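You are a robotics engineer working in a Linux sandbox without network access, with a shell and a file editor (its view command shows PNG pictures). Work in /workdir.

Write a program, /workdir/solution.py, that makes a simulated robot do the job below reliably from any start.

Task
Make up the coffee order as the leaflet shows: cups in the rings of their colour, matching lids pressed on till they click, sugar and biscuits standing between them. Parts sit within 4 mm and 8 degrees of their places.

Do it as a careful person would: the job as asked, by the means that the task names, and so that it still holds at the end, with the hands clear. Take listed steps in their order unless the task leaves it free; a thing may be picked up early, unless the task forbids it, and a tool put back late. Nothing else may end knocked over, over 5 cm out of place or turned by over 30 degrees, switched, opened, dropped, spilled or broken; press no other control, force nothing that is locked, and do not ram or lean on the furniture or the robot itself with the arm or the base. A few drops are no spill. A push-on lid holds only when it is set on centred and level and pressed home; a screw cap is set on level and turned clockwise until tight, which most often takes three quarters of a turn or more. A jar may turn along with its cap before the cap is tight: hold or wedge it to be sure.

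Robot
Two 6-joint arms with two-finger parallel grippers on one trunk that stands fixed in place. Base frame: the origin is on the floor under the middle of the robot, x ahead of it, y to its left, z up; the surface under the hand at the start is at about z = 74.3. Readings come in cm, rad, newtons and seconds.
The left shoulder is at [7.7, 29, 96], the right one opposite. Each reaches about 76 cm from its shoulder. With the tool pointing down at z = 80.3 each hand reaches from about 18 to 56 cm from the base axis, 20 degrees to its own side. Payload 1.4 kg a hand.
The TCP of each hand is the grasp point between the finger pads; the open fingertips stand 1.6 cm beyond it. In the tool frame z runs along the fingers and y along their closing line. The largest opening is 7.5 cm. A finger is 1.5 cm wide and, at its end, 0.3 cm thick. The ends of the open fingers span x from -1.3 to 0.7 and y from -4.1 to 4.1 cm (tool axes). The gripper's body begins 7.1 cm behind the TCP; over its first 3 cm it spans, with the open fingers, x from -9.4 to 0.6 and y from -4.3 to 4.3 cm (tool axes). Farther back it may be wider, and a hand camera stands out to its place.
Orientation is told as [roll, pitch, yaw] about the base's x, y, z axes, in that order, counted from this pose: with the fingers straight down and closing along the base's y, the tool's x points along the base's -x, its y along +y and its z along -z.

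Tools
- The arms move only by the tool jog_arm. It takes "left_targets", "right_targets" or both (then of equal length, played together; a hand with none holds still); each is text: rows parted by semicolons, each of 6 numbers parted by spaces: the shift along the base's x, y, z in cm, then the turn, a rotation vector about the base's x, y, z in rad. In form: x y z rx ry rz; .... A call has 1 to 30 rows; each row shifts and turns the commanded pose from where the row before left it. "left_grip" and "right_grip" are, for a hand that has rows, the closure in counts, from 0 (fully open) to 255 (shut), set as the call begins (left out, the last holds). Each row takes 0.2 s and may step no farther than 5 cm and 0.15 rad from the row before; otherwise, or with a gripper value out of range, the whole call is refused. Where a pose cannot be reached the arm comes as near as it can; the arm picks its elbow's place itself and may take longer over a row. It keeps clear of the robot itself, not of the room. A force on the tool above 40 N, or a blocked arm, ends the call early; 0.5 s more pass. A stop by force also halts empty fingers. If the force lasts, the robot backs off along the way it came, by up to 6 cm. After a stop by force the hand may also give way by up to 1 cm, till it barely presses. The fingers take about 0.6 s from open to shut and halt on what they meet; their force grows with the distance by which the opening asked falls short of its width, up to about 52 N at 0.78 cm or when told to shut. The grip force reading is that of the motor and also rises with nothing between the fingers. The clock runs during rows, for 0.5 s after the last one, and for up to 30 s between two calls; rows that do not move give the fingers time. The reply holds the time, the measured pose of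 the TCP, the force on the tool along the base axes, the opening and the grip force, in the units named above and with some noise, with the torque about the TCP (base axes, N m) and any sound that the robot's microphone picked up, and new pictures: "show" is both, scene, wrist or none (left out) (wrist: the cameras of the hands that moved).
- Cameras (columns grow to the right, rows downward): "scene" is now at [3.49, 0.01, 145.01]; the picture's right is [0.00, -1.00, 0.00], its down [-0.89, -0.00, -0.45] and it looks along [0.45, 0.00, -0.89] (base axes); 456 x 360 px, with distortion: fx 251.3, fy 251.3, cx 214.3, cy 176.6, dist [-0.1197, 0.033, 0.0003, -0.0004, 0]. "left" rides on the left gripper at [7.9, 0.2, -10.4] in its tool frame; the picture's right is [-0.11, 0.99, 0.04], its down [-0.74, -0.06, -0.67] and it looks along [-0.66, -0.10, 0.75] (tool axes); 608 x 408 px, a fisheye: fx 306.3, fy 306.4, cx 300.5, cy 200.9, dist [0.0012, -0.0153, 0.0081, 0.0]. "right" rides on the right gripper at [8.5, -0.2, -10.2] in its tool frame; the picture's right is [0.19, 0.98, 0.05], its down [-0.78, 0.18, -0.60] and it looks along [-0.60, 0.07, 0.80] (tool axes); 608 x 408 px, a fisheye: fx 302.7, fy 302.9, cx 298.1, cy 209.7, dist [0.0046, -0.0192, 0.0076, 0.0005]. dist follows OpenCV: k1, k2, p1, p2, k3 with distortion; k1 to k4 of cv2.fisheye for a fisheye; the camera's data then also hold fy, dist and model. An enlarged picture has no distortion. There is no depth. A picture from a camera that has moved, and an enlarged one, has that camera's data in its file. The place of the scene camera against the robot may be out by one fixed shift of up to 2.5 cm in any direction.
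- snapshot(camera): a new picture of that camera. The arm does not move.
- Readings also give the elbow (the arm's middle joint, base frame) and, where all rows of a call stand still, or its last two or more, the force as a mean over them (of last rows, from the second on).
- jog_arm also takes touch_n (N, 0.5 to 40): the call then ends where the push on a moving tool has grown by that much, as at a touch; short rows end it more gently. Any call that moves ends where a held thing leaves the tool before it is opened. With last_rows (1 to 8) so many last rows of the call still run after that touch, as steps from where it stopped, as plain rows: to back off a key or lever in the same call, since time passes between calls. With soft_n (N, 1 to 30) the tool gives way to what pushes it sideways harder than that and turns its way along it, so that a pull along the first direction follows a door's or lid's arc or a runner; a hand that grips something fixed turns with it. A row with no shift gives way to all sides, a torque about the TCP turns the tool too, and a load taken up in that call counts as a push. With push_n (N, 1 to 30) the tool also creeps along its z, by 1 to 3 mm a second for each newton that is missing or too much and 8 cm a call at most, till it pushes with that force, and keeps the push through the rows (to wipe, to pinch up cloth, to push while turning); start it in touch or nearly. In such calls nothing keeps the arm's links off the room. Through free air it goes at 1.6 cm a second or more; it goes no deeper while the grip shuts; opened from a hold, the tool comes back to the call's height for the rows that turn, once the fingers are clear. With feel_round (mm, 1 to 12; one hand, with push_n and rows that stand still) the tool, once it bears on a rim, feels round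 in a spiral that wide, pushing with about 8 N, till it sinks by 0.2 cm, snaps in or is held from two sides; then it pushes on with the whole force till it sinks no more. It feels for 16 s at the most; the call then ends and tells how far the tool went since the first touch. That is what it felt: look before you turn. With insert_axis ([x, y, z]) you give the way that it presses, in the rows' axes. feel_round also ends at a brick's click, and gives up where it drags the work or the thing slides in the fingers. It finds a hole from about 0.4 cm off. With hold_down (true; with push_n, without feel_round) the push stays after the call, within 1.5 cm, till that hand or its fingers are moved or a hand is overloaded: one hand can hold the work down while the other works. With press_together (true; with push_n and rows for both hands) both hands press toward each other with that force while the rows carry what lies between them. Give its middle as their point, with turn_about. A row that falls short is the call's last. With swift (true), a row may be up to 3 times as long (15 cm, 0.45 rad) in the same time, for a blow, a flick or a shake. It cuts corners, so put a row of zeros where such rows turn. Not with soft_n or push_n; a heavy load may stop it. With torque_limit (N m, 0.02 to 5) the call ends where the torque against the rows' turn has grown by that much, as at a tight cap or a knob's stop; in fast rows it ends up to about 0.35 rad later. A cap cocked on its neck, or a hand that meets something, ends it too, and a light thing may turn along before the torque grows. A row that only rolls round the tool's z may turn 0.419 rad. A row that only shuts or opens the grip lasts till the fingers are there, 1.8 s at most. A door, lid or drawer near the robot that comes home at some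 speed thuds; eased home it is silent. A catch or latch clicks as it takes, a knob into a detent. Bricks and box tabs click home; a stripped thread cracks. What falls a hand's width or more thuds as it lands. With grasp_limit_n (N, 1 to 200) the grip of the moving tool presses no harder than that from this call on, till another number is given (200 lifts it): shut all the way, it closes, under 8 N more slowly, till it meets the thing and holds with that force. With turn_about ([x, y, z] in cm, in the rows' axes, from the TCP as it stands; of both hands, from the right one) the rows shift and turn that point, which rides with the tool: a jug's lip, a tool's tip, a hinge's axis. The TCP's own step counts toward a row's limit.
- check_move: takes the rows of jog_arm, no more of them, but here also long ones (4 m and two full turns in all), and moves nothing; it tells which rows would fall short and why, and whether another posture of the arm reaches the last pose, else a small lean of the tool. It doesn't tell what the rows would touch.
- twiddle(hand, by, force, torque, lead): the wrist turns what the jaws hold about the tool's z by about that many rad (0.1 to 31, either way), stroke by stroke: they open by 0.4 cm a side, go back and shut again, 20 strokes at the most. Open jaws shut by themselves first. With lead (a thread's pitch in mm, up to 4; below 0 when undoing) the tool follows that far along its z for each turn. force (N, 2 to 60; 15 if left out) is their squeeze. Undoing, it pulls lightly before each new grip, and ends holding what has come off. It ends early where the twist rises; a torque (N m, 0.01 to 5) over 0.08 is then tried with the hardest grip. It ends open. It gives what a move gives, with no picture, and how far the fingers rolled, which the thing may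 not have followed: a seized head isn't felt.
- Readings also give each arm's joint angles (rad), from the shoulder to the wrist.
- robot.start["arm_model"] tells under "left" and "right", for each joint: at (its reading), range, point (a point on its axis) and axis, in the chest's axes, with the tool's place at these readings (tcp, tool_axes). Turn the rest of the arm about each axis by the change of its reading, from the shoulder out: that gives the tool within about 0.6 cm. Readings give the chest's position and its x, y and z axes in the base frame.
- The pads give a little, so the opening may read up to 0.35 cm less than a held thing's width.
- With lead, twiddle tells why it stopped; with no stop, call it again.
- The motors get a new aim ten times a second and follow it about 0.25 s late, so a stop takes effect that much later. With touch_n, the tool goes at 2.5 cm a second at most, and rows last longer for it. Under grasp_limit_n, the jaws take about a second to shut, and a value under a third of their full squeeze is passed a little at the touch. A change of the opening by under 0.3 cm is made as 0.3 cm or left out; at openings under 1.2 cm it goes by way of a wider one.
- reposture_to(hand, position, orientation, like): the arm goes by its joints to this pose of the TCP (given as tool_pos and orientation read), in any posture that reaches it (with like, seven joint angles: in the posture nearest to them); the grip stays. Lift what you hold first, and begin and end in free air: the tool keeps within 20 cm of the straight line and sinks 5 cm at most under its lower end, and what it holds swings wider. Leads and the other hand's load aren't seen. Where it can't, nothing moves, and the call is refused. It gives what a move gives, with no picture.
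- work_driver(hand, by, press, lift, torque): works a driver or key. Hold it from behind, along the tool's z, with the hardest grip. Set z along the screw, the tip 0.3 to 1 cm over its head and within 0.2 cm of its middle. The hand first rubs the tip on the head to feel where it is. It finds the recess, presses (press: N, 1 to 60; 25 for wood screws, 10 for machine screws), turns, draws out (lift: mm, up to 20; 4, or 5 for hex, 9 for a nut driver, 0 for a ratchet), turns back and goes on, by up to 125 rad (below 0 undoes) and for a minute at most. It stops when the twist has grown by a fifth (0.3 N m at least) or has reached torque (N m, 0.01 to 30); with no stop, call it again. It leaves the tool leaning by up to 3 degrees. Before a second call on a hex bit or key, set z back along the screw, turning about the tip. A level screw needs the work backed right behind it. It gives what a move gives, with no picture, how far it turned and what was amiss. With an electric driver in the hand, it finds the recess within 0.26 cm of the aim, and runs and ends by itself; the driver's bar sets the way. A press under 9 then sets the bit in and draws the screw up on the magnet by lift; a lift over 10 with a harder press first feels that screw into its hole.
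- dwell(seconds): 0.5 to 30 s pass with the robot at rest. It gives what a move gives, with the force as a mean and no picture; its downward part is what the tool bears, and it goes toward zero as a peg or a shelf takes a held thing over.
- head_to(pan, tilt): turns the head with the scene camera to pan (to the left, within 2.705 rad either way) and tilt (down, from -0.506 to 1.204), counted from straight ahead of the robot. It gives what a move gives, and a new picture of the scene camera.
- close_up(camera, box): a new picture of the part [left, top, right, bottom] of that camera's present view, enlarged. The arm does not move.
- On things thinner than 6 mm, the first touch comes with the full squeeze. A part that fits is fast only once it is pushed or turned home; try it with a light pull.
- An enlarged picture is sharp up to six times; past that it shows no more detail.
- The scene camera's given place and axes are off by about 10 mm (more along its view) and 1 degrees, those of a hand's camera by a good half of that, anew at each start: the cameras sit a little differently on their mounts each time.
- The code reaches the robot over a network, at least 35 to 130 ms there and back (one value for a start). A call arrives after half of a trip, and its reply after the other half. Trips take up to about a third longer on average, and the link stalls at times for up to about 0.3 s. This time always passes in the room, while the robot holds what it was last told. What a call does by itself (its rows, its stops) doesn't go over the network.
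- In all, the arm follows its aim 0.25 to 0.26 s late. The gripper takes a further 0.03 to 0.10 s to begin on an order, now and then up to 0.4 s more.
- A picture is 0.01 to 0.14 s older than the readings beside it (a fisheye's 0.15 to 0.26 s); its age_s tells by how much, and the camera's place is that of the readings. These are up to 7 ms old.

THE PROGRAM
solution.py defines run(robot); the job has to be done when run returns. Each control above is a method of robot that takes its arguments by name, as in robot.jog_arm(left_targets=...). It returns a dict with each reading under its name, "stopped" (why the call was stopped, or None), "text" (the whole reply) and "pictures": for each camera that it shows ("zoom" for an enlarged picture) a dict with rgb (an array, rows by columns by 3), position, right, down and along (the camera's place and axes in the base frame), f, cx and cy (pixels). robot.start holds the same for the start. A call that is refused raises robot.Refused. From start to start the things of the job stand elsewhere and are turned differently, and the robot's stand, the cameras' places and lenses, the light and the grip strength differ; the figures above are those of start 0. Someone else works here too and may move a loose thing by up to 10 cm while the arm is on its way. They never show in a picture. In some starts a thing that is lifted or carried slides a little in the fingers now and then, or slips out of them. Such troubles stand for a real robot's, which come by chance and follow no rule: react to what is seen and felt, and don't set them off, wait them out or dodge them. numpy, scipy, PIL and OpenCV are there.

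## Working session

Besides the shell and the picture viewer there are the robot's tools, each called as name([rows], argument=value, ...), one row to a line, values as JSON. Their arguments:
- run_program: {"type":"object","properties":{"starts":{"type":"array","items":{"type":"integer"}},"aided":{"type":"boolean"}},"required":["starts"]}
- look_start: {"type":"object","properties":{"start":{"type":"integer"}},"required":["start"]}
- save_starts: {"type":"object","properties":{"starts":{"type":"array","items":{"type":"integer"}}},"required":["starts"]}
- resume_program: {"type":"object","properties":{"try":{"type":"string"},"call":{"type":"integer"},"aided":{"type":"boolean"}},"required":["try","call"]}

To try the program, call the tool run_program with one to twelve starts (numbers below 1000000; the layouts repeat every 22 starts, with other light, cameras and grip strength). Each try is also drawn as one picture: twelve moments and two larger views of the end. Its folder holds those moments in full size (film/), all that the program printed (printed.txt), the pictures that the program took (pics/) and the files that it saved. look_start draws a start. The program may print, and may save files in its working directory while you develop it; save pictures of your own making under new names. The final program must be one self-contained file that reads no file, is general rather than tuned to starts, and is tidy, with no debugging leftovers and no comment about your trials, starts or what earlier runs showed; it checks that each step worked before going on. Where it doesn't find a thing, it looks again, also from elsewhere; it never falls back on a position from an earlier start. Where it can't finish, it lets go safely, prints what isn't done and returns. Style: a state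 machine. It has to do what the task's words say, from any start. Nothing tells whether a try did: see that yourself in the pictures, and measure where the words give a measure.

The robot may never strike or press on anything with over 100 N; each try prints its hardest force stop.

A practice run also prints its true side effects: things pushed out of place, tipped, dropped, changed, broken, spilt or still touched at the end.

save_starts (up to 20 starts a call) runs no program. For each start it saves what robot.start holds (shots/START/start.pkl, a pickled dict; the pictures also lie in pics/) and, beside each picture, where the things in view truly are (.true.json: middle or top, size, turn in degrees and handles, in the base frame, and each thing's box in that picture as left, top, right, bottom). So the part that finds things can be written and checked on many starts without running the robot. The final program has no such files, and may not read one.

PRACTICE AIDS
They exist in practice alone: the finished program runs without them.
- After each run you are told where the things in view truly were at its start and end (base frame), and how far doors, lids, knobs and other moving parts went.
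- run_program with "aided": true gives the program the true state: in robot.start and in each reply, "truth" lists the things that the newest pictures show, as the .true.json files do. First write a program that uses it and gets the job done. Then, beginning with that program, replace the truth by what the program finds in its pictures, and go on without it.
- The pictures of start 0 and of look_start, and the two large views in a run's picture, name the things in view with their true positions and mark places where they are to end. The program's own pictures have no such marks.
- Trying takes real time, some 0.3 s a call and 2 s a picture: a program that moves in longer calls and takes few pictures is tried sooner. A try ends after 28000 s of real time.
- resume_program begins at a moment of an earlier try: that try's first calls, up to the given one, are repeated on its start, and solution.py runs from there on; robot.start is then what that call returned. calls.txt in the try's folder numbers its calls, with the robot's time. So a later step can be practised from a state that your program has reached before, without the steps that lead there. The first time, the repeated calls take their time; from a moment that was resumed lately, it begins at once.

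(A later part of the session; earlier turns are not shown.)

```bash
cd /workdir && cat parts/4_plan.py
```

```text
# ---------------------------------------------------------------- planning

@dataclass(frozen=True)
class Handling:
    """How a kind of part is taken and put in; lengths are at scale 1."""
    play: float     # how much wider than the part the fingers open
    squeeze: float  # N
    sway: float     # degrees by which the part may tilt in the grip
    aim: float      # how nearly it has to be over its seat before it is lowered
    depth: float    # how far it sinks into its seat


@dataclass(frozen=True)
class Hold:
    """Where the fingers can take a kind of part; lengths are at scale 1."""
    height: float            # of the fingertips over the part's foot
    width: float             # of the part between them
    bite: tuple              # the point of the tool through which the part's axis passes
    leans: range             # of the tool from that axis, in degrees
    turn: tuple = (0, 0, 0)  # of all this about the part's middle


WELL_DEPTH = CARRIER_TOP - CARRIER_FLOOR
# In the order of the leaflet's steps.
HANDLING = {
    "cup": Handling(2.0, 12, 0.5, 0.2, WELL_DEPTH),
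    "lid": Handling(0.95, 12, 0.5, 0.1, 0.45),
    "stick": Handling(1.5, 1, 4, 0.08, WELL_DEPTH),
    "biscuit": Handling(1.5, 8, 2, 0.1, WELL_DEPTH),
}
DEEP, SHALLOW = (-0.1, 0, 0.4), (0, 0, 1.35)
CROSSWISE, UPTURNED = (0, 0, np.pi / 2), (np.pi, 0, 0)
FROM_THE_END, FROM_ALL_ROUND = range(-30, 55, 6), range(-138, 139, 6)
# A part that stands is taken by the first hold; the others are for one that has fallen.
HOLDS = {
    "cup": [Hold(4.1, 6.03, DEEP, FROM_ALL_ROUND), Hold(4.1, 5.0, DEEP, FROM_THE_END, UPTURNED)],
    "lid": [Hold(LID_SHOULDER + 0.25, 2 * DOME_RADIUS, (0.25, 0, FINGERTIP), FROM_THE_END),
            Hold(0.55, 2 * LID_RADIUS, (0, 0, 1.0), range(-60, 91, 6), UPTURNED)],
    "stick": [Hold(5.0, 2 * STICK_RADIUS, bite, FROM_ALL_ROUND) for bite in (DEEP, SHALLOW)],
    "biscuit": [Hold(4.1, 2 * BISCUIT_HALF[0], DEEP, FROM_ALL_ROUND, CROSSWISE),
                Hold(4.1, 2 * BISCUIT_HALF[0], SHALLOW, FROM_ALL_ROUND, CROSSWISE),
                Hold(1.5, 2 * BISCUIT_HALF[0], SHALLOW, FROM_ALL_ROUND, CROSSWISE),
                Hold(4.1, 2 * BISCUIT_HALF[1], SHALLOW, FROM_ALL_ROUND)],
}
LEANS = (20, 15, 25, 10, 30, 34, 38, 42, 46, 50, 54, 0, -6, -12, -18)
TRAVEL_HEIGHT = 9.4
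HANDOVER = np.array([38.0, 0.0, 22.0])
HAND_POINTS = np.vstack([HAND_CAMERA + 1.2 * lattice((-1, 0, 1), (-1, 0, 1), (-1, 0, 1)),
                         lattice((1, 3, 5, 7), (-1, 1), (-11,)),
                         lattice((-9.4, -4.4, 0.6), (-6.5, -3, 0, 3, 6.5), (-6.5,))])
FINGER_ENDS = lattice(FINGER[0][1:3], (0,), (FINGERTIP,))


class Grip:
    """A hold on a part at one lean, with the tool's pose in the part's axes."""

    def __init__(self, part, hold, lean, merit):
        axes, middle = tool_axes(0, lean * DEG), part.scale * SHAPES[part.name].middle
        tips = np.r_[(axes @ hold.bite)[:2], (FINGER_ENDS @ axes[2]).min()]
        from_middle = hold.height * part.scale * UP - tips - middle
        self.tool = frame(turn(hold.turn), middle) @ frame(axes, from_middle)
        self.merit = merit
        self.width = hold.width * part.scale
        self.opening = min(OPENING, self.width + HANDLING[part.kind].play)
        sides = np.array([1, -1])
        self.points = np.vstack([
            *(lattice(np.linspace(back, front, 4), sides * (self.opening / 2 + thickness), (z,))
              for z, back, front, thickness in FINGER), HAND_POINTS])

    def hand(self, tool):
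        """Points of the open hand that need room; the fingertips need less of it below them."""
        return put(tool, self.points) + 0.4 * UP * (self.points[:, 2:] == FINGERTIP)


def grips_on(part):
    """The grips on the part as it is now, the best first."""
    if part.stands():
        choices, span = [(HOLDS[part.kind][0], lean) for lean in LEANS], 25
    else:
        choices, span = [(hold, lean) for hold in HOLDS[part.kind] for lean in hold.leans], 80
    grips = [Grip(part, hold, lean, 2 - abs(lean - LEANS[0]) / span) for hold, lean in choices]
    return sorted(grips, key=lambda grip: -grip.merit)


@dataclass(eq=False)
class Seat:
    """Where a part belongs, and the part once it is there; both in the carrier's axes."""
    name: str
    at: np.ndarray
    under: "Seat" = None
    part: Thing = None

    @property
    def kind(self):
        return self.name.split()[-1]

    def is_ready(self):
        return not self.part and (not self.under or self.under.part)

    def pose(self, carrier):
        """Where the part's foot has to go. A lid goes where its cup really stands."""
        place = self.at * carrier.scale
        if self.under and self.under.part:
            place = np.r_[self.under.part.world(CUP_HEIGHT * UP)[:2], place[2]]
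        return carrier.pose @ frame(position=place)


def seats_of_the_order():
    seats, to_lid = [], (CUP_HEIGHT - HANDLING["lid"].depth) * UP
    for side in (1, -1):
        for end, colour in ((1, "white"), (-1, "black")):
            cup = Seat(f"{colour} cup", np.r_[np.multiply(RING_AT, (end, side)), CARRIER_FLOOR])
            seats += [cup, Seat(f"{colour} lid", cup.at + to_lid, cup)]
        seats.append(Seat("sugar stick", np.array([0, side * HOLE_AT, CARRIER_FLOOR])))
        seats.append(Seat("biscuit", np.array([0, side * SLOT_AT, CARRIER_FLOOR])))
    return seats


@dataclass
class Plan:
    """An arm takes the part with the tool at grasp and leaves it at goal with the tool at release.

    A plan works if its merit is above 0. With no seat, the goal is a spot on the table, or one
    in the air where the other hand takes the part over.
    """
    merit: float = -np.inf
    arm: Arm = None
    part: Thing = None
    grip: Grip = None
    grasp: np.ndarray = None
    goal: np.ndarray = None
    release: np.ndarray = None
    seat: Seat = None
    hands_over: bool = False

    def way_up(self):
        """From where the fingers come to the part."""
        return UP if self.part.stands() else -self.grasp[:3, 2]


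def best_of(plans):
    return max(plans, key=lambda plan: plan.merit, default=Plan())


class Planner:
    """Chooses the arm, the grip and the stances of the hand among the things as they stand."""

    def __init__(self, arms, carrier, things):
        self.arms, self.carrier, self.things = arms, carrier, things
        self.table = carrier.position[2]

    def raised(self, tool, hang):
        """The tool's pose once what hangs so far below it is up at the height of travel."""
        height = self.table + TRAVEL_HEIGHT * self.carrier.scale + hang
        return shifted(tool, max(0.0, height - tool[2, 3]) * UP)

    def onward(self, part, stop, goals):
        """The best move of the part once it has been taken to the stop."""
        there = replace(part, pose=stop)
        return self.with_swap(part, there).move(there, goals)

    def with_swap(self, old, new):
        return Planner(self.arms, self.carrier,
                       [new if thing is old else thing for thing in self.things])

    def stance(self, plan, pose, least):
        """The merit, if over the least, and the tool's pose of the best turn of the plan's grip
        about the part when that is at this pose."""
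        arm, grip, foot = plan.arm, plan.grip, pose[:3, 3]
        across = bearing(foot - arm.shoulder) + 90 * DEG
        obstacles = [thing for thing in self.things if thing is not plan.part
                     and norm((thing.position - foot)[:2]) > 1 and thing.distance(foot) < 20]
        twists = ((0, np.pi) if plan.part.kind == "biscuit"
                  else bearing(pose[2]) + np.arange(0, 360, 12) * DEG)
        tools = [pose @ upright((0, 0, 0), twist) @ grip.tool for twist in twists]
        strains = [0.5 * abs(wrapped(bearing(tool[:, 1]) - across)) + 0.5 * abs(tool[2, 1])
                   for tool in tools]
        best = (-np.inf, None)
        for i in np.argsort(strains):
            tool, hand, bar = tools[i], grip.hand(tools[i]), max(least, best[0])
            merit = min(2.0 - strains[i], 3 * (hand[:, 2].min() - self.table - 0.3))
            for place in (self.raised(tool, norm(grip.tool[:3, 3])), tool):
                if merit > bar:
                    merit = min(merit, arm.slack(place) - 0.4)
            for thing in obstacles:
                if merit > bar and thing.top() > hand[:, 2].min() - 1.2:
                    merit = min(merit, 1.5 * (thing.distance(hand).min() - 0.3))
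            if merit > bar:
                best = (merit, tool)
        return min(plan.merit, best[0]), best[1]

    def deliver(self, plan, goals, least=-1.0):
        """The plan completed by the best of the goals, if that has more than the least merit."""
        best = Plan()
        for goal in goals:
            if plan.merit > max(least, best.merit):
                merit, release = self.stance(plan, goal, max(least, best.merit))
                best = best_of([best, replace(plan, merit=merit, goal=goal, release=release)])
        return best

    def move(self, part, goals, arms=None):
        """The best way to take the part to one of the goals."""
        best = Plan(-1.0)
        for grip, arm in itertools.product(grips_on(part), arms or self.arms):
            if grip.merit > best.merit:
                plan = Plan(grip.merit, arm, part, grip)
                plan.merit, plan.grasp = self.stance(plan, part.pose, best.merit)
                best = best_of([best, self.deliver(plan, goals, best.merit)])
        return best

    def rests(self, part, axes=np.eye(3)):
        """Poses of the part with these axes, turned every way, on free spots of the table."""
        nearest = min(thing.position[0] for thing in self.things if thing.kind != "stand")
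        spots = lattice(np.arange(np.clip(nearest, 30, 44), 50, 5), np.arange(-30, 31, 5),
                        (self.table,))
        for thing in self.things:
            if thing is not part:
                spots = spots[thing.distance(spots + UP) > 5.5]
        sample = part.centred(np.zeros(3), axes)
        count = 8 if not sample.stands() else 4 if part.kind == "biscuit" else 1
        return [upright(spot - sample.bottom() * UP, 45 * DEG * i) @ sample.pose
                for spot in spots for i in range(count)]

    def way_out(self, plan):
        """The plan changed so that the part is stood on the table, or else left where it was."""
        plan = replace(plan, seat=None, hands_over=False)
        return best_of([replace(plan, merit=0, goal=plan.part.pose, release=plan.grasp),
                        self.deliver(replace(plan, merit=2), self.rests(plan.part))])

    def relay(self, part, stops, goals_from):
        """The best move to one of the stops from which the part can go on to a goal."""
        return self.move(part, [stop for stop in stops
                                if self.onward(part, stop, goals_from(stop)).merit > 0.5])

    def stand_up(self, part):
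        """The first of the moves that stand a fallen part on the table."""
        plan, tilt = self.move(part, self.rests(part)), tilt_of(part.pose)
        if plan.merit > 0.2:
            return plan
        if part.kind == "lid" or tilt > 120 * DEG:
            place = HANDOVER + self.table * UP
            offer = best_of(self.move(part, [frame(turn([arm.side * 90 * DEG, 0, 0]), place)], [arm])
                            for arm in self.arms)
            return best_of([plan, replace(offer, hands_over=True)])
        hinge = unit(np.cross(UP, part.pose[:3, 2]))
        lying = turn((RESTING_TILTS[part.kind][1] * DEG - tilt) * hinge) @ part.pose[:3, :3]
        return best_of([plan, self.relay(part, self.rests(part, lying), lambda stop: [
            upright((*stop[:2, 3], self.table), yaw * DEG) for yaw in (0, 90)])])

    def first_move(self, parts, seats):
        """The move of one of these like parts that also leaves a good move for the other."""
        if not parts[0].stands():
            return self.stand_up(parts[0])
        ranked, goals = [], [seat.pose(self.carrier) for seat in seats]
        for part, (seat, goal) in itertools.product(parts, zip(seats, goals)):
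            plan = replace(self.move(part, [goal]), seat=seat)
            later = [self.with_swap(part, replace(part, pose=goal)).move(other, [place]).merit
                     for other, place in itertools.product(parts, goals)
                     if plan.merit > 0 and other is not part and place is not goal]
            merits = np.minimum([plan.merit, *later], 1.0)
            ranked.append((plan.merit > 0, merits.min() + 0.1 * (plan.merit + merits[1:].sum()), plan))
        plan = max(ranked, key=lambda entry: entry[:2])[2]
        if plan.merit > (0 if parts[0].kind in SLIM else 0.3):
            return plan
        return best_of([plan, *(self.relay(part, self.rests(part), lambda _: goals) for part in parts)])
```

```bash
cd /workdir && cat parts/5_scene.py
```

```text
# ---------------------------------------------------------------- what is where

CARRIER_BOX = lattice((-15, 15), (-15, 15), (0, 8))
NEARBY = 0.3 * lattice(range(-2, 3), range(-2, 3), (0,))
YAWS = [turn(yaw * DEG * UP) for yaw in range(0, 180, 10)]
GOOD_MATCH, STRAY_MATCH, FAIR_MATCH = 0.7, 0.6, 0.45


def named(items, name):
    return [item for item in items if item.name == name]


class Scene:
    """The carrier with its seats, and the loose things round it."""

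    def __init__(self, carrier):
        self.carrier = carrier
        self.table = carrier.position[2]
        self.seats = seats_of_the_order()
        self.fixtures = [Thing("robot stand", np.eye(4))]
        self.loose = []
        self.strays = []     # loose parts that have fallen, and that a survey wouldn't find
        self.mistaken = []   # parts that weren't there when a hand came for them
        self.overviews = []

    def seated(self, carrier):
        return [seat.part.moved(carrier.pose) for seat in self.seats if seat.part]

    def things(self):
        return [self.carrier] + self.seated(self.carrier) + self.loose + self.fixtures

    def missing(self, name):
        empty = sum(not seat.part for seat in named(self.seats, name))
        return (2 if name == "caddy" else empty) - len(named(self.loose, name))

    def forget(self, part):
        self.loose = [thing for thing in self.loose if thing is not part]
        self.strays = [thing for thing in self.strays if thing is not part]

    def find_leaflet(self, view):
        """Find the leaflet, so that no hand meets it and its drawings aren't taken for parts."""
        behind = upright(self.carrier.position + (22, 0, 0))
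        found = max((seek(view, Thing("leaflet", behind, scale), 20, doubts(2, 0, 0, 4),
                          angles=np.arange(-18, 19, 3) * DEG) for scale in np.arange(0.92, 1.1, 0.02)),
                    key=lambda each: each.match)
        if found.match > GOOD_MATCH:
            self.fixtures.append(found)

    def see_carrier(self, camera, doubt, screens=()):
        """The carrier as the camera sees it; it is sought farther off if it has been moved."""
        view = camera.look(self.carrier.position + CARRIER_BOX)
        near = seek(view, self.carrier, 1.5, doubt, [*screens, *self.seated(self.carrier)])
        if near.match > GOOD_MATCH:
            return near
        view = camera.look(self.carrier.position + 1.7 * CARRIER_BOX)
        far = seek(view, self.carrier, 12, doubt, [*screens, *self.seated(self.carrier)],
                   angles=np.arange(-48, 49, 4) * DEG)
        far = fit(view, far, doubt, [*screens, *self.seated(far)], window=0.9)
        return far if far.match > near.match + 0.1 else near

    def move_carrier(self, found):
        if found.match > FAIR_MATCH:
            pose = upright((*found.position[:2], self.table), yaw_of(found.pose))
            self.carrier = replace(self.carrier, pose=pose)

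    def look_over(self, head):
        """Find the carrier, and take enlarged pictures of the two halves of the table."""
        self.move_carrier(self.see_carrier(head, doubts(1, 0, 0, 5)))
        heights = (self.table, self.table + 5)
        self.overviews = [head.look(lattice((18, 72), (-4 * side, 51 * side), heights))
                          for side in (1, -1)]

    def place_at(self, view, pixel):
        """Where the line of sight through the pixel first comes near the table or a thing."""
        line = view.pose[:3, 3] + np.outer(np.arange(40, 130, 0.5), view.ray(pixel))
        room = [line[:, 2] - self.table - 1] + [thing.distance(line) for thing in self.things()]
        return line[np.argmax(np.min(room, axis=0) < 0.7)]

    def changes(self, before, part):
        """Where the overviews differ from those before, apart from where the part then was: the
        area and the place of each patch, with the picture of the difference."""
        for old, new in zip(before, self.overviews):
            change = new.minus(old)
            mask = (norm(change.rgb, axis=2) > 30).astype(np.uint8)
            cv2.fillConvexPoly(mask, cv2.convexHull(new.project(part.corners()).astype(np.int32)), 0)
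            mask = cv2.morphologyEx(mask, cv2.MORPH_OPEN, np.ones((3, 3)))
            mask = cv2.morphologyEx(mask, cv2.MORPH_CLOSE, np.ones((9, 9)))
            for left, top, width, height, area in cv2.connectedComponentsWithStats(mask)[2][1:]:
                place = self.place_at(new, (left + width / 2, top + height / 2))
                yield area / new.pixels_per_cm(place) ** 2, place, change

    def free_spots(self, farthest):
        spots = lattice(np.arange(18, farthest, 0.5), np.arange(-56, 56, 0.5), (self.table,))
        for thing in self.things():
            reach = norm(thing.corners() - thing.position, axis=1).max() + 2
            near = norm(spots - thing.position, axis=1) < reach
            near[near] = thing.distance(spots[near] + 0.3 * UP) < 1.5
            spots = spots[~near]
        return spots

    def gather(self, views, name, spots, turns, least):
        """Add the clearest things of this name at the spots, as many as are missing."""
        sample, screens, found = Thing(name, np.eye(4), self.carrier.scale), self.things(), []
        for view in views if self.missing(name) else ():
            for score, thing in scan(view, sample, spots, turns, screens, self.missing(name) + 3):
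                score *= 0.5 ** sum(other.name == name and norm(other.position - thing.position) < 2
                                    for other in self.mistaken)
                if score > least and (thing.kind not in ("cup", "lid")
                                      or looks_right(view, thing, screens)):
                    found.append((score, thing))
        for _, thing in sorted(found, key=lambda entry: -entry[0]):
            if self.missing(name) and all(norm(other.position - thing.position) > (3 if thing.kind in SLIM else 5)
                                          for other in self.loose if other.kind == thing.kind):
                self.loose.append(thing)

    def take_stock(self, views, farthest):
        """Find the caddies, the cups and lids on the table, and what stands in the caddies."""
        self.gather(views, "caddy", self.free_spots(72)[::3], YAWS, 0.25)
        for name, least in (("black cup", 0.35), ("black lid", 0.45), ("white cup", 0.35),
                            ("white lid", 0.45)):
            self.gather(views, name, self.free_spots(farthest), [np.eye(3)], least)
        caddies = named(self.loose, "caddy")
        pockets = np.vstack([(x, 0, CADDY_FLOOR) + NEARBY for x in (POCKET_AT, -POCKET_AT)])
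        for name in ("biscuit", "sugar stick") if caddies else ():
            self.gather(views, name, np.vstack([caddy.world(pockets) for caddy in caddies]),
                        [caddy.pose[:3, :3] for caddy in caddies], 0.25)
        for caddy, biscuit in itertools.product(caddies, named(self.loose, "biscuit")):
            if caddy.distance(biscuit.position) < 0:
                biscuit.pose = frame(caddy.pose[:3, :3], biscuit.position)
```

```bash
cd /workdir && sed -n 1,420p parts/6_job.py
```

```text
# ---------------------------------------------------------------- the job

TABLE_GUESS = 74.0
# Where a hand looks at the carrier from: its offset from it, on its own side, lean and swerve.
LOOKOUTS = [((-14, 12, 23), 10, 0), ((-8, 30, 17), 20, 17), ((6, 30, 17), 25, 0),
            ((2, 16, 15), 25, 17), ((-8, 7, 14), 25, -17), ((-12, -4, 15), 25, 0),
            ((-6, 5, 21), 5, 17)]
# Where a part that caught on the rim of its seat is aimed next, in the tool's heading.
PECKS = 0.2 * np.array([(0, 0, 0), (0, 0, 0), (1, 0, 0), (-1, 0, 0), (0, 1, 0), (0, -1, 0)])
AIM_HEIGHTS = np.array([5.6, 3.4, 2.1, 1.5, 0.9, 0.3])
MOST_OFF, MOST_TILT = 0.4, 8 * DEG
MOST_SETBACKS = 10
LID_FORCE = 31


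class State(Enum):
    CALIBRATE = auto()
    SURVEY = auto()
    SEARCH = auto()
    CHOOSE = auto()
    APPROACH = auto()
    GRASP = auto()
    CARRY = auto()
    MEASURE = auto()
    AIM = auto()
    THREAD = auto()
    INSERT = auto()
    RELEASE = auto()
    CHECK = auto()
    HAND_OVER = auto()
    PUT_BACK = auto()
    BACK_OFF = auto()
    TRACE = auto()
    FINISH = auto()
    DONE = auto()


HOLDING = (State.CARRY, State.MEASURE, State.AIM, State.THREAD, State.INSERT)
AT_WORK = (State.APPROACH, State.GRASP, *HOLDING, State.RELEASE, State.CHECK)


class Job:
    """The state machine: each state has a method of its name, which gives the next state."""

    def __init__(self, robot):
        self.link = Link(robot)
        self.head = Head(self.link)
        self.arms = [Arm(self.link, name) for name in ("left", "right")]
        self.scene = None
        self.plan = None
        self.offer = None           # the plan of a hand that holds the part out to the other
        self.gripped = None         # the part as the fingers took it, in the tool's axes
        self.held = None            # the same as it was last seen
        self.watcher_offset = None  # from the frame of the watching hand to that of the other
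        self.setbacks = Counter()   # by the name of the part
        self.visits = Counter()     # of each state since the plan was made

    def run(self):
        state = State.CALIBRATE
        while state is not State.DONE:
            self.visits[state] += 1
            try:
                state = getattr(self, state.name.lower())()
            except Slipped:
                state = State.BACK_OFF
            except self.link.robot.Refused as refusal:
                print(f"A call was refused in {state.name}: {refusal}")
                state = self.after_refusal(state)
        seats = self.scene.seats if self.scene else seats_of_the_order()
        undone = [seat.name for seat in seats if not seat.part]
        print("Not done: " + ", ".join(undone) if undone else "The order is made up.")

    def after_refusal(self, state):
        if state is State.FINISH:
            return State.DONE
        if state in HOLDING and self.plan.seat:
            return State.PUT_BACK
        return State.BACK_OFF if state in AT_WORK else State.FINISH

    # helpers

    def planner(self):
        return Planner(self.arms, self.scene.carrier, self.scene.things())

    def screens(self):
        others = [thing for thing in self.scene.things() if thing is not self.plan.part]
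        return self.hands() + others

    def hands(self):
        return [part for arm in self.arms for part in arm.parts()]

    def park(self):
        self.watcher_offset = None
        for arm in self.arms:
            arm.park()

    def sight_carrier(self, arm, calibration):
        """Look at the carrier from each lookout; tells from how many it was found."""
        count = 0
        for offset, lean, swerve in LOOKOUTS:
            middle = calibration.carrier.position
            place = middle + np.multiply(offset, (1, arm.side, 1))
            arm.face(place, bearing(middle - place) + arm.side * swerve * DEG, lean)
            if arm.fingertips_match < 0.85:
                arm.find_fingertips()
            view = arm.look()
            found = find_carrier(view, calibration.carrier, 7, np.array([-5, 0, 5]) * DEG,
                                 arm.parts())
            if found.match > 0.55:
                calibration.add(arm, view, found)
                calibration.solve()
                count += 1
        arm.park()
        return count

    def look_round(self, place):
        """Enlarged pictures of the place from the head, and from two sides with the nearer hand."""
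        arm, box = self.arms[int(place[1] < 0)], place + lattice((-6, 6), (-6, 6), (-3, 5))
        views = [self.head.look(box)]
        for swerve in (-0.8, 0.8):
            arm.face(place, bearing(place - arm.shoulder) + swerve, 10, point=(-3, 0, 17))
            views.append(arm.look(box))
        arm.park()
        return views

    def see_held(self):
        """The part as it hangs in the fingers; it may have slid along their faces."""
        views, screens = self.look_at(self.hanging()), self.screens()
        tool, yaw = self.plan.arm.pose(), self.gripped.kind == "biscuit"
        part, sway = self.gripped.moved(tool), HANDLING[self.gripped.kind].sway
        found = fit(views, part, doubts(0.3, 0.2, sway, yaw), screens)
        slid = seek(views, part, 3.0, doubts(0.3, 0.3, 4, yaw), screens, axes=tool[:3, [2, 0, 1]],
                    depths=(-0.15, 0, 0.15), angles=np.arange(-24, 25, 4) * DEG)
        return slid if slid.match > found.match + 0.08 and slid.seen > found.seen else found

    def grip_feels_right(self):
        width, felt = self.plan.grip.width, self.plan.arm.width()
        return (0.1 if self.plan.part.kind == "stick" else width - 0.45) < felt < width + 0.45

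    def if_held(self, found, state):
        """Take over how the part was found in the fingers; gives the state if it's well held."""
        if found.match > (FAIR_MATCH if self.grip_feels_right() else GOOD_MATCH):
            self.held = found.moved(inv(self.plan.arm.pose()))
        elif not self.grip_feels_right() and self.plan.seat:
            return State.PUT_BACK
        return state

    def see_loose(self, part):
        """The part under the open hand. The height of one at rest is known better than it is seen."""
        arm, screens = self.plan.arm, self.screens()
        if not part.stands() and part.kind not in SLIM:
            view = arm.look_at(part, 2.0)
            return seek(view, part, 2.0, doubts(0.7, 0.7, 2, 2), screens, view.pose[:3, :3])
        part = part.moved(frame(position=(self.plan.part.position - part.position) * UP))
        yaw = 10 * (part.kind == "biscuit" or not part.stands())
        return seek(arm.look_at(part, 1.5), part, 1.5, doubts(1, 0.06, 0, yaw), screens)

    def watcher(self):
        return next(arm for arm in self.arms if arm is not self.plan.arm)

    def look_at(self, part):
        """Enlarged pictures of the part from the hand at work and, if it watches, the other."""
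        views = [self.plan.arm.look_at(part, 2.0)]
        if self.watcher_offset is not None:
            views.append(self.watcher().look_at(part, 2.5))
            views[1].pose = self.watcher_offset @ views[1].pose
        return views

    def hanging(self):
        return self.held.moved(self.plan.arm.pose())

    def see_by_seat(self, part, carrier, doubt):
        """Measure the part in pictures that are set right by the carrier's marks next to it."""
        views, screens = self.look_at(part), self.hands() + self.scene.seated(carrier)
        for view in views:
            seen = fit(view, carrier, doubts(0.3, 0), screens + [part], window=0.5)
            view.pose = shifted(view.pose, carrier.position - seen.position)
        return fit(views, part, doubt, screens + [carrier], window=0.5)

    def see_print(self):
        views = self.look_at(self.hanging())
        return [print_of(view, self.hanging(), self.screens()) for view in views]

    def see_seat(self, carrier):
        """Find the goal anew from the carrier in the hand's picture; gives the carrier as seen."""
        if self.plan.seat:
            arm = self.plan.arm
            view = arm.look()
            screens = arm.parts() + [self.hanging()] + self.scene.seated(carrier)
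            level = replace(self.scene.carrier, pose=frame(self.scene.carrier.pose[:3, :3], carrier.position))
            found = fit(view, level, doubts(0.4, 0.3, 0.5, 0.7), screens, window=0.7)
            carrier = found if found.match > FAIR_MATCH else carrier
            self.plan.goal = self.plan.seat.pose(carrier)
        return carrier

    def tool_goal(self, height):
        """The tool's pose that holds the part as it is to stand, at this height over its goal."""
        goal = self.plan.goal
        twist = yaw_of(inv(goal) @ self.plan.release @ self.held.pose)
        if self.held.kind == "biscuit":
            twist -= wrapped(twist, np.pi)
        return shifted(goal @ upright((0, 0, 0), twist), height * UP) @ inv(self.held.pose)

    def foot(self):
        return put(self.plan.arm.pose(), self.held.position)

    def rim(self):
        """The height of the seat's rim over the goal."""
        return HANDLING[self.held.kind].depth * self.held.scale if self.plan.seat else 0.0

    def over_rim(self):
        return self.foot()[2] - self.plan.goal[2, 3] - self.rim()

    def lift(self):
        """Take the held part straight up to the height of travel."""
        arm = self.plan.arm
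        for _ in range(3):
            goal = self.planner().raised(arm.pose(), norm(self.held.position))
            if goal[2, 3] > arm.pose()[2, 3] + 0.5:
                arm.edge_to(goal)

    def withdraw(self):
        arm = self.plan.arm
        arm.edge_by(max(0, self.scene.table + 14 - arm.pose()[2, 3]) * UP)

    # the states

    def calibrate(self):
        """Learn the errors of the arms and the cameras from many looks at the carrier."""
        self.park()
        self.head.turn_to(0.0, 1.05 - 0.05 * self.visits[State.CALIBRATE])
        guess = Thing("carrier", upright((42, 0, TABLE_GUESS)))
        found = find_carrier(self.head.lens, guess, 24, np.arange(0, 360, 6) * DEG)
        view = self.head.look(found.position + CARRIER_BOX)
        found = fit(view, found, doubts(2, 2, 4, 4))
        if found.match > FAIR_MATCH:
            eye = view.pose[:3, 3]
            scale = (eye[2] - TABLE_GUESS) / (eye[2] - found.position[2])
            pose = upright(eye + scale * (found.position - eye), yaw_of(found.pose))
            calibration = Calibration(Thing("carrier", pose, scale))
            calibration.add(self.head, view, found)
            sightings = min([self.sight_carrier(arm, calibration) for arm in self.arms])
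            if sightings >= 4 and calibration.solve() < 4 * self.visits[State.CALIBRATE]:
                self.scene = Scene(calibration.carrier)
                self.scene.find_leaflet(self.head.look())
                return State.SURVEY
        for owner in [self.head] + self.arms:
            owner.errors = np.zeros_like(owner.errors)
        return State.CALIBRATE if self.visits[State.CALIBRATE] < 3 else State.FINISH

    def survey(self):
        """With the arms out of the way, find the carrier and all that stands round it."""
        scene = self.scene
        self.park()
        scene.look_over(self.head)
        scene.loose = list(scene.strays)
        scene.take_stock(scene.overviews, farthest=63)
        return State.CHOOSE

    def search(self):
        """A part of this step hasn't been found: look for it from the hands."""
        for arm in self.arms:
            views = []
            for x, y, heading in ((26, 34, 0.5), (32, 26, 0.0), (28, 16, -0.5)):
                arm.face((x, y * arm.side, self.scene.table + 24), heading * arm.side, 0)
                views.append(arm.look())
            arm.park()
            self.scene.take_stock(views, farthest=70)
        return State.CHOOSE

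    def choose(self):
        """Pick the next move: the leaflet's steps in turn, and in each a fallen part first, then
        the hardest move."""
        scene = self.scene
        for kind in HANDLING:
            seats = [seat for seat in scene.seats if seat.kind == kind and seat.is_ready()
                     and self.setbacks[seat.name] < MOST_SETBACKS]
            names = dict.fromkeys(seat.name for seat in seats)
            plans = [self.planner().first_move(named(scene.strays, name) or named(scene.loose, name),
                                               named(seats, name))
                     for name in names if named(scene.loose, name)]
            plans = [plan for plan in plans if plan.merit > 0]
            if plans:
                self.plan = min(plans, key=lambda plan: (plan.part not in scene.strays, plan.merit))
                self.held = None
                self.visits.clear()
                return State.APPROACH
            if seats and self.visits[State.SEARCH] < 2:
                return State.SEARCH
            self.setbacks.update({name: MOST_SETBACKS for name in names})
        return State.FINISH

    def approach(self):
        """Come down over the part with open fingers, steering by pictures of it."""
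        plan, arm, part, up = self.plan, self.plan.arm, self.plan.part, self.plan.way_up()
        to_top = (part.corners() @ up).max() - (put(plan.grasp, FINGER_ENDS) @ up).min()
        near = shifted(plan.grasp, (to_top + 3.5) * up)
        over = self.planner().raised(shifted(near, 3 * up), 4.6)
        if not (arm.move(over, width=plan.grip.opening) and arm.move(near, pace=2)):
            return State.BACK_OFF
        for height in (2.0, 1.0, 0.4):
            found = self.see_loose(part)
            if found.match < FAIR_MATCH:
                self.scene.mistaken.append(plan.part)
                return State.BACK_OFF
            part, plan.grasp = found, found.pose @ inv(part.pose) @ plan.grasp
            if not arm.edge_to(shifted(plan.grasp, (to_top + height) * plan.way_up())):
                return State.BACK_OFF
        self.held = part.moved(inv(plan.grasp))
        miss = np.cross(gap(plan.grasp, arm.pose())[:3], plan.way_up())
        return State.GRASP if norm(miss) < 0.6 else State.BACK_OFF

    def grasp(self):
        """Go down round the part, shut the fingers on it and lift it."""
        plan, arm, kind, up = self.plan, self.plan.arm, self.held.kind, self.plan.way_up()
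        depth = gap(arm.pose(), plan.grasp)[:3] @ up
        if arm.lower(depth, stride=1.0, give=0.5 if kind == "lid" else 0.9, up=up) > 0.4:
            return State.BACK_OFF
        self.held = self.held.moved(inv(arm.pose()) @ plan.grasp)
        self.held.pose[1, 3] = 0
        if kind == "stick":
            self.held.name = "held stick"
        self.gripped = self.held
        arm.grip(0, grasp_limit_n=HANDLING[kind].squeeze)
        if not self.grip_feels_right():
            return State.BACK_OFF
        arm.least_width = 0.1 if kind == "stick" else 0.6 * plan.grip.width
        self.link.snaps = 0
        if self.offer:
            giver, self.offer = self.offer.arm, None
            giver.step_back()
        arm.edge_by(2.4 * UP, pace=0.4)
        self.lift()
        return self.if_held(self.see_held(), State.CARRY)

    def carry(self):
        """Take the part over everything else to above its goal."""
        plan, arm = self.plan, self.plan.arm
        self.lift()
        over = self.planner().raised(plan.release, norm(self.held.position))
        arm.edge_to(over, pace=2.5)
        if norm(gap(over, arm.pose())[:3]) > 2.5:
            if self.visits[State.CARRY] < 3:
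                return State.CARRY
            if plan.seat or plan.hands_over:
                return State.PUT_BACK
        return State.MEASURE

    def measure(self):
        """See how the part hangs over its goal; the other hand helps to see a slim one."""
        scene, plan, watcher = self.scene, self.plan, self.watcher()
        self.watcher_offset = None
        if plan.seat and self.held.kind in SLIM:
            offset = np.array([-5.5, 19 * watcher.side, 26])
            watcher.face((*plan.goal[:2, 3], scene.table) + offset, bearing(-offset), 30)
            seen = scene.see_carrier(watcher, doubts(1, 1, 1, 3), self.hands() + [self.hanging()])
            if norm(seen.corners() - scene.carrier.corners(), axis=1).max() > 2:
                scene.move_carrier(seen)
            if seen.match > FAIR_MATCH:
                self.watcher_offset = self.see_seat(scene.carrier).pose @ inv(seen.pose)
        return self.if_held(self.see_held(), State.HAND_OVER if plan.hands_over else State.AIM)

    def aim(self):
        """Come down to just over the rim of the seat, steering by pictures of the carrier."""
        plan, arm, carrier = self.plan, self.plan.arm, self.scene.carrier
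        peck = PECKS[self.visits[State.INSERT] % len(PECKS)]
        aside = turn(bearing(plan.release[:3, 2]) * UP) @ peck
        for height in AIM_HEIGHTS[AIM_HEIGHTS < max(self.over_rim() - 0.4, 2.2)]:
            tool = shifted(self.tool_goal(self.rim() + height), aside)
            if height > 2.0:
                arm.edge_to(tool)
            else:
                arm.edge_by(put(tool, self.held.position) - self.foot())
            carrier = self.see_seat(carrier)
            if height == AIM_HEIGHTS[-3] and self.watcher_offset is not None:
                found = self.see_by_seat(self.hanging(), carrier, doubts(0.15, 0.1, 1))
                if found.match > FAIR_MATCH:
                    self.held = found.moved(inv(arm.pose()))
                elif self.visits[State.AIM] < 3:
                    self.lift()
                    return State.MEASURE
        plan.goal = shifted(plan.goal, aside)
        miss = norm((self.foot() - plan.goal[:3, 3])[:2])
        if miss < HANDLING[self.held.kind].aim + 0.02 * self.visits[State.AIM] or not plan.seat:
            return State.THREAD if plan.seat and self.held.kind == "stick" else State.INSERT
        arm.edge_by(2.5 * UP)
        return State.AIM if self.visits[State.AIM] < 12 else State.PUT_BACK

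    def thread(self):
        """Ease a stick into its hole. A catch on the rim can't be felt, but its print stays back."""
        arm, before = self.plan.arm, self.see_print()
        across = (self.plan.goal[:3, 3] - self.foot()) * (1, 1, 0)
        most_lag = 0.08 + 0.06 * max(0, self.visits[State.THREAD] - 3)
        for depth, shift in ((0.45, across), (0.8, 0), (1.15, 0)):
            arm.edge_by(shift - (self.over_rim() + depth) * UP)
            if print_lag(before, self.see_print()) > most_lag:
                self.lift()
                self.visits[State.AIM] = 0
                return State.MEASURE
        return State.INSERT

    def insert(self):
        """Lower the part into its seat; a lid is pressed till it snaps."""
        plan, arm, kind = self.plan, self.plan.arm, self.held.kind
        if self.over_rim() > -0.1:
            arm.edge_by(put(plan.goal, (self.rim() - 0.2) * UP) - self.foot())
        depth = self.foot()[2] - plan.goal[2, 3] - (0.15 if kind == "stick" else 0.0)
        left = arm.lower(depth, stride=0.5, give=1.0)
        if kind == "biscuit" and left > 0.5:
            arm.wiggle(0.9)
            left = arm.lower(self.foot()[2] - plan.goal[2, 3], stride=0.5, give=0.6)
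        home = left < 0.5 or not plan.seat
        if plan.seat and kind == "lid":
            if left < self.rim() + 0.3 and not self.link.snaps:
                arm.press(LID_FORCE)
            home = self.link.snaps > 0
        if home:
            return State.RELEASE
        arm.relax()
        self.lift()
```

```bash
cd /workdir && sed -n '421,$p' parts/6_job.py
```

```text
        most = 2 if kind == "lid" else len(PECKS)
        return State.MEASURE if self.visits[State.INSERT] < most else State.PUT_BACK

    def release(self):
        """Let go and draw the hand up."""
        plan, arm = self.plan, self.plan.arm
        if self.held.kind == "lid" or not plan.seat:
            arm.relax()
        easy_to_find = plan.part.kind not in SLIM and plan.goal[2, 3] < self.scene.table + 0.2
        plan.goal = arm.pose() @ self.held.pose
        arm.grip(plan.grip.opening)
        self.scene.forget(plan.part)
        arm.edge_by(5 * UP)
        if plan.seat:
            return State.CHECK
        self.withdraw()
        return State.SURVEY if easy_to_find else State.TRACE

    def check(self):
        """See whether the part sits in its seat; a lid has shown that by its snap."""
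        plan, scene = self.plan, self.scene
        part = replace(plan.part, pose=plan.goal)
        screens = self.hands() + scene.seated(scene.carrier)
        carrier = fit(plan.arm.look(), scene.carrier, doubts(0.4, 0.3, 0.5, 0.7), screens + [part],
                      window=0.9)
        goal = plan.seat.pose(carrier)
        found = part = replace(part, pose=goal @ upright((0, 0, 0), yaw_of(part.pose) - yaw_of(goal)))
        if part.kind != "lid":
            sway = HANDLING[part.kind].sway
            found = self.see_by_seat(part, carrier, doubts(0.2, 0.15, sway, part.kind == "biscuit"))
        off = norm((found.corners() - part.corners()).mean(axis=0))
        self.withdraw()
        if found.match < FAIR_MATCH or off > MOST_OFF or tilt_of(found.pose) > MOST_TILT:
            self.setbacks[part.name] += 1
            return State.TRACE
        plan.seat.part = found.moved(inv(carrier.pose))
        return State.SURVEY

    def hand_over(self):
        """An upturned part is held out to the other hand, which takes it by its top."""
        part = self.hanging()
        planner = self.planner().with_swap(self.plan.part, part)
        planner.things += self.plan.arm.parts()
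        plan = planner.move(part, planner.rests(part), [self.watcher()])
        if plan.merit <= 0:
            return State.PUT_BACK
        self.scene.forget(self.plan.part)
        self.offer, self.plan = self.plan, plan
        self.visits.clear()
        return State.APPROACH

    def put_back(self):
        """The part can't go on as it is held: take it to a free spot of the table."""
        self.setbacks[self.plan.part.name] += 2
        self.plan = self.planner().way_out(self.plan)
        self.visits.clear()
        return State.CARRY

    def back_off(self):
        """The fingers hold nothing: open them, draw the hand up and begin this part again."""
        plan, arm = self.plan, self.plan.arm
        self.setbacks[plan.part.name] += 1
        if self.offer:
            self.plan, self.offer = self.offer, None
            self.gripped = self.held = plan.part.moved(inv(self.plan.arm.pose()))
            arm.step_back()
            return State.PUT_BACK
        arm.grip(max(plan.grip.opening, arm.width() + 0.7))
        self.withdraw()
        return State.TRACE if self.held or plan.part in self.scene.strays else State.SURVEY

    def trace(self):
        """Find where a part has got to that has left the fingers outside its seat."""
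        scene, part, lost_at = self.scene, self.plan.part, self.plan.arm.pose()[:2, 3]
        self.setbacks[part.name] += 1
        self.park()
        scene.forget(part)
        before = scene.overviews
        scene.look_over(self.head)
        leads = [(place, [change]) for area, place, change in sorted(
            scene.changes(before, part),
            key=lambda lead: (5 + norm(lead[1][:2] - lost_at)) / min(lead[0], 8)) if area > 1]
        for place, views in leads[:3] + [(np.r_[lost_at, scene.table + 3], [])]:
            found = locate(views + self.look_round(place), part, place, scene.things())
            if found.match > STRAY_MATCH:
                scene.strays.append(found)
                break
        return State.SURVEY

    def finish(self):
        """Take the hands clear."""
        self.park()
        return State.DONE


def run(robot):
    Job(robot).run()
```

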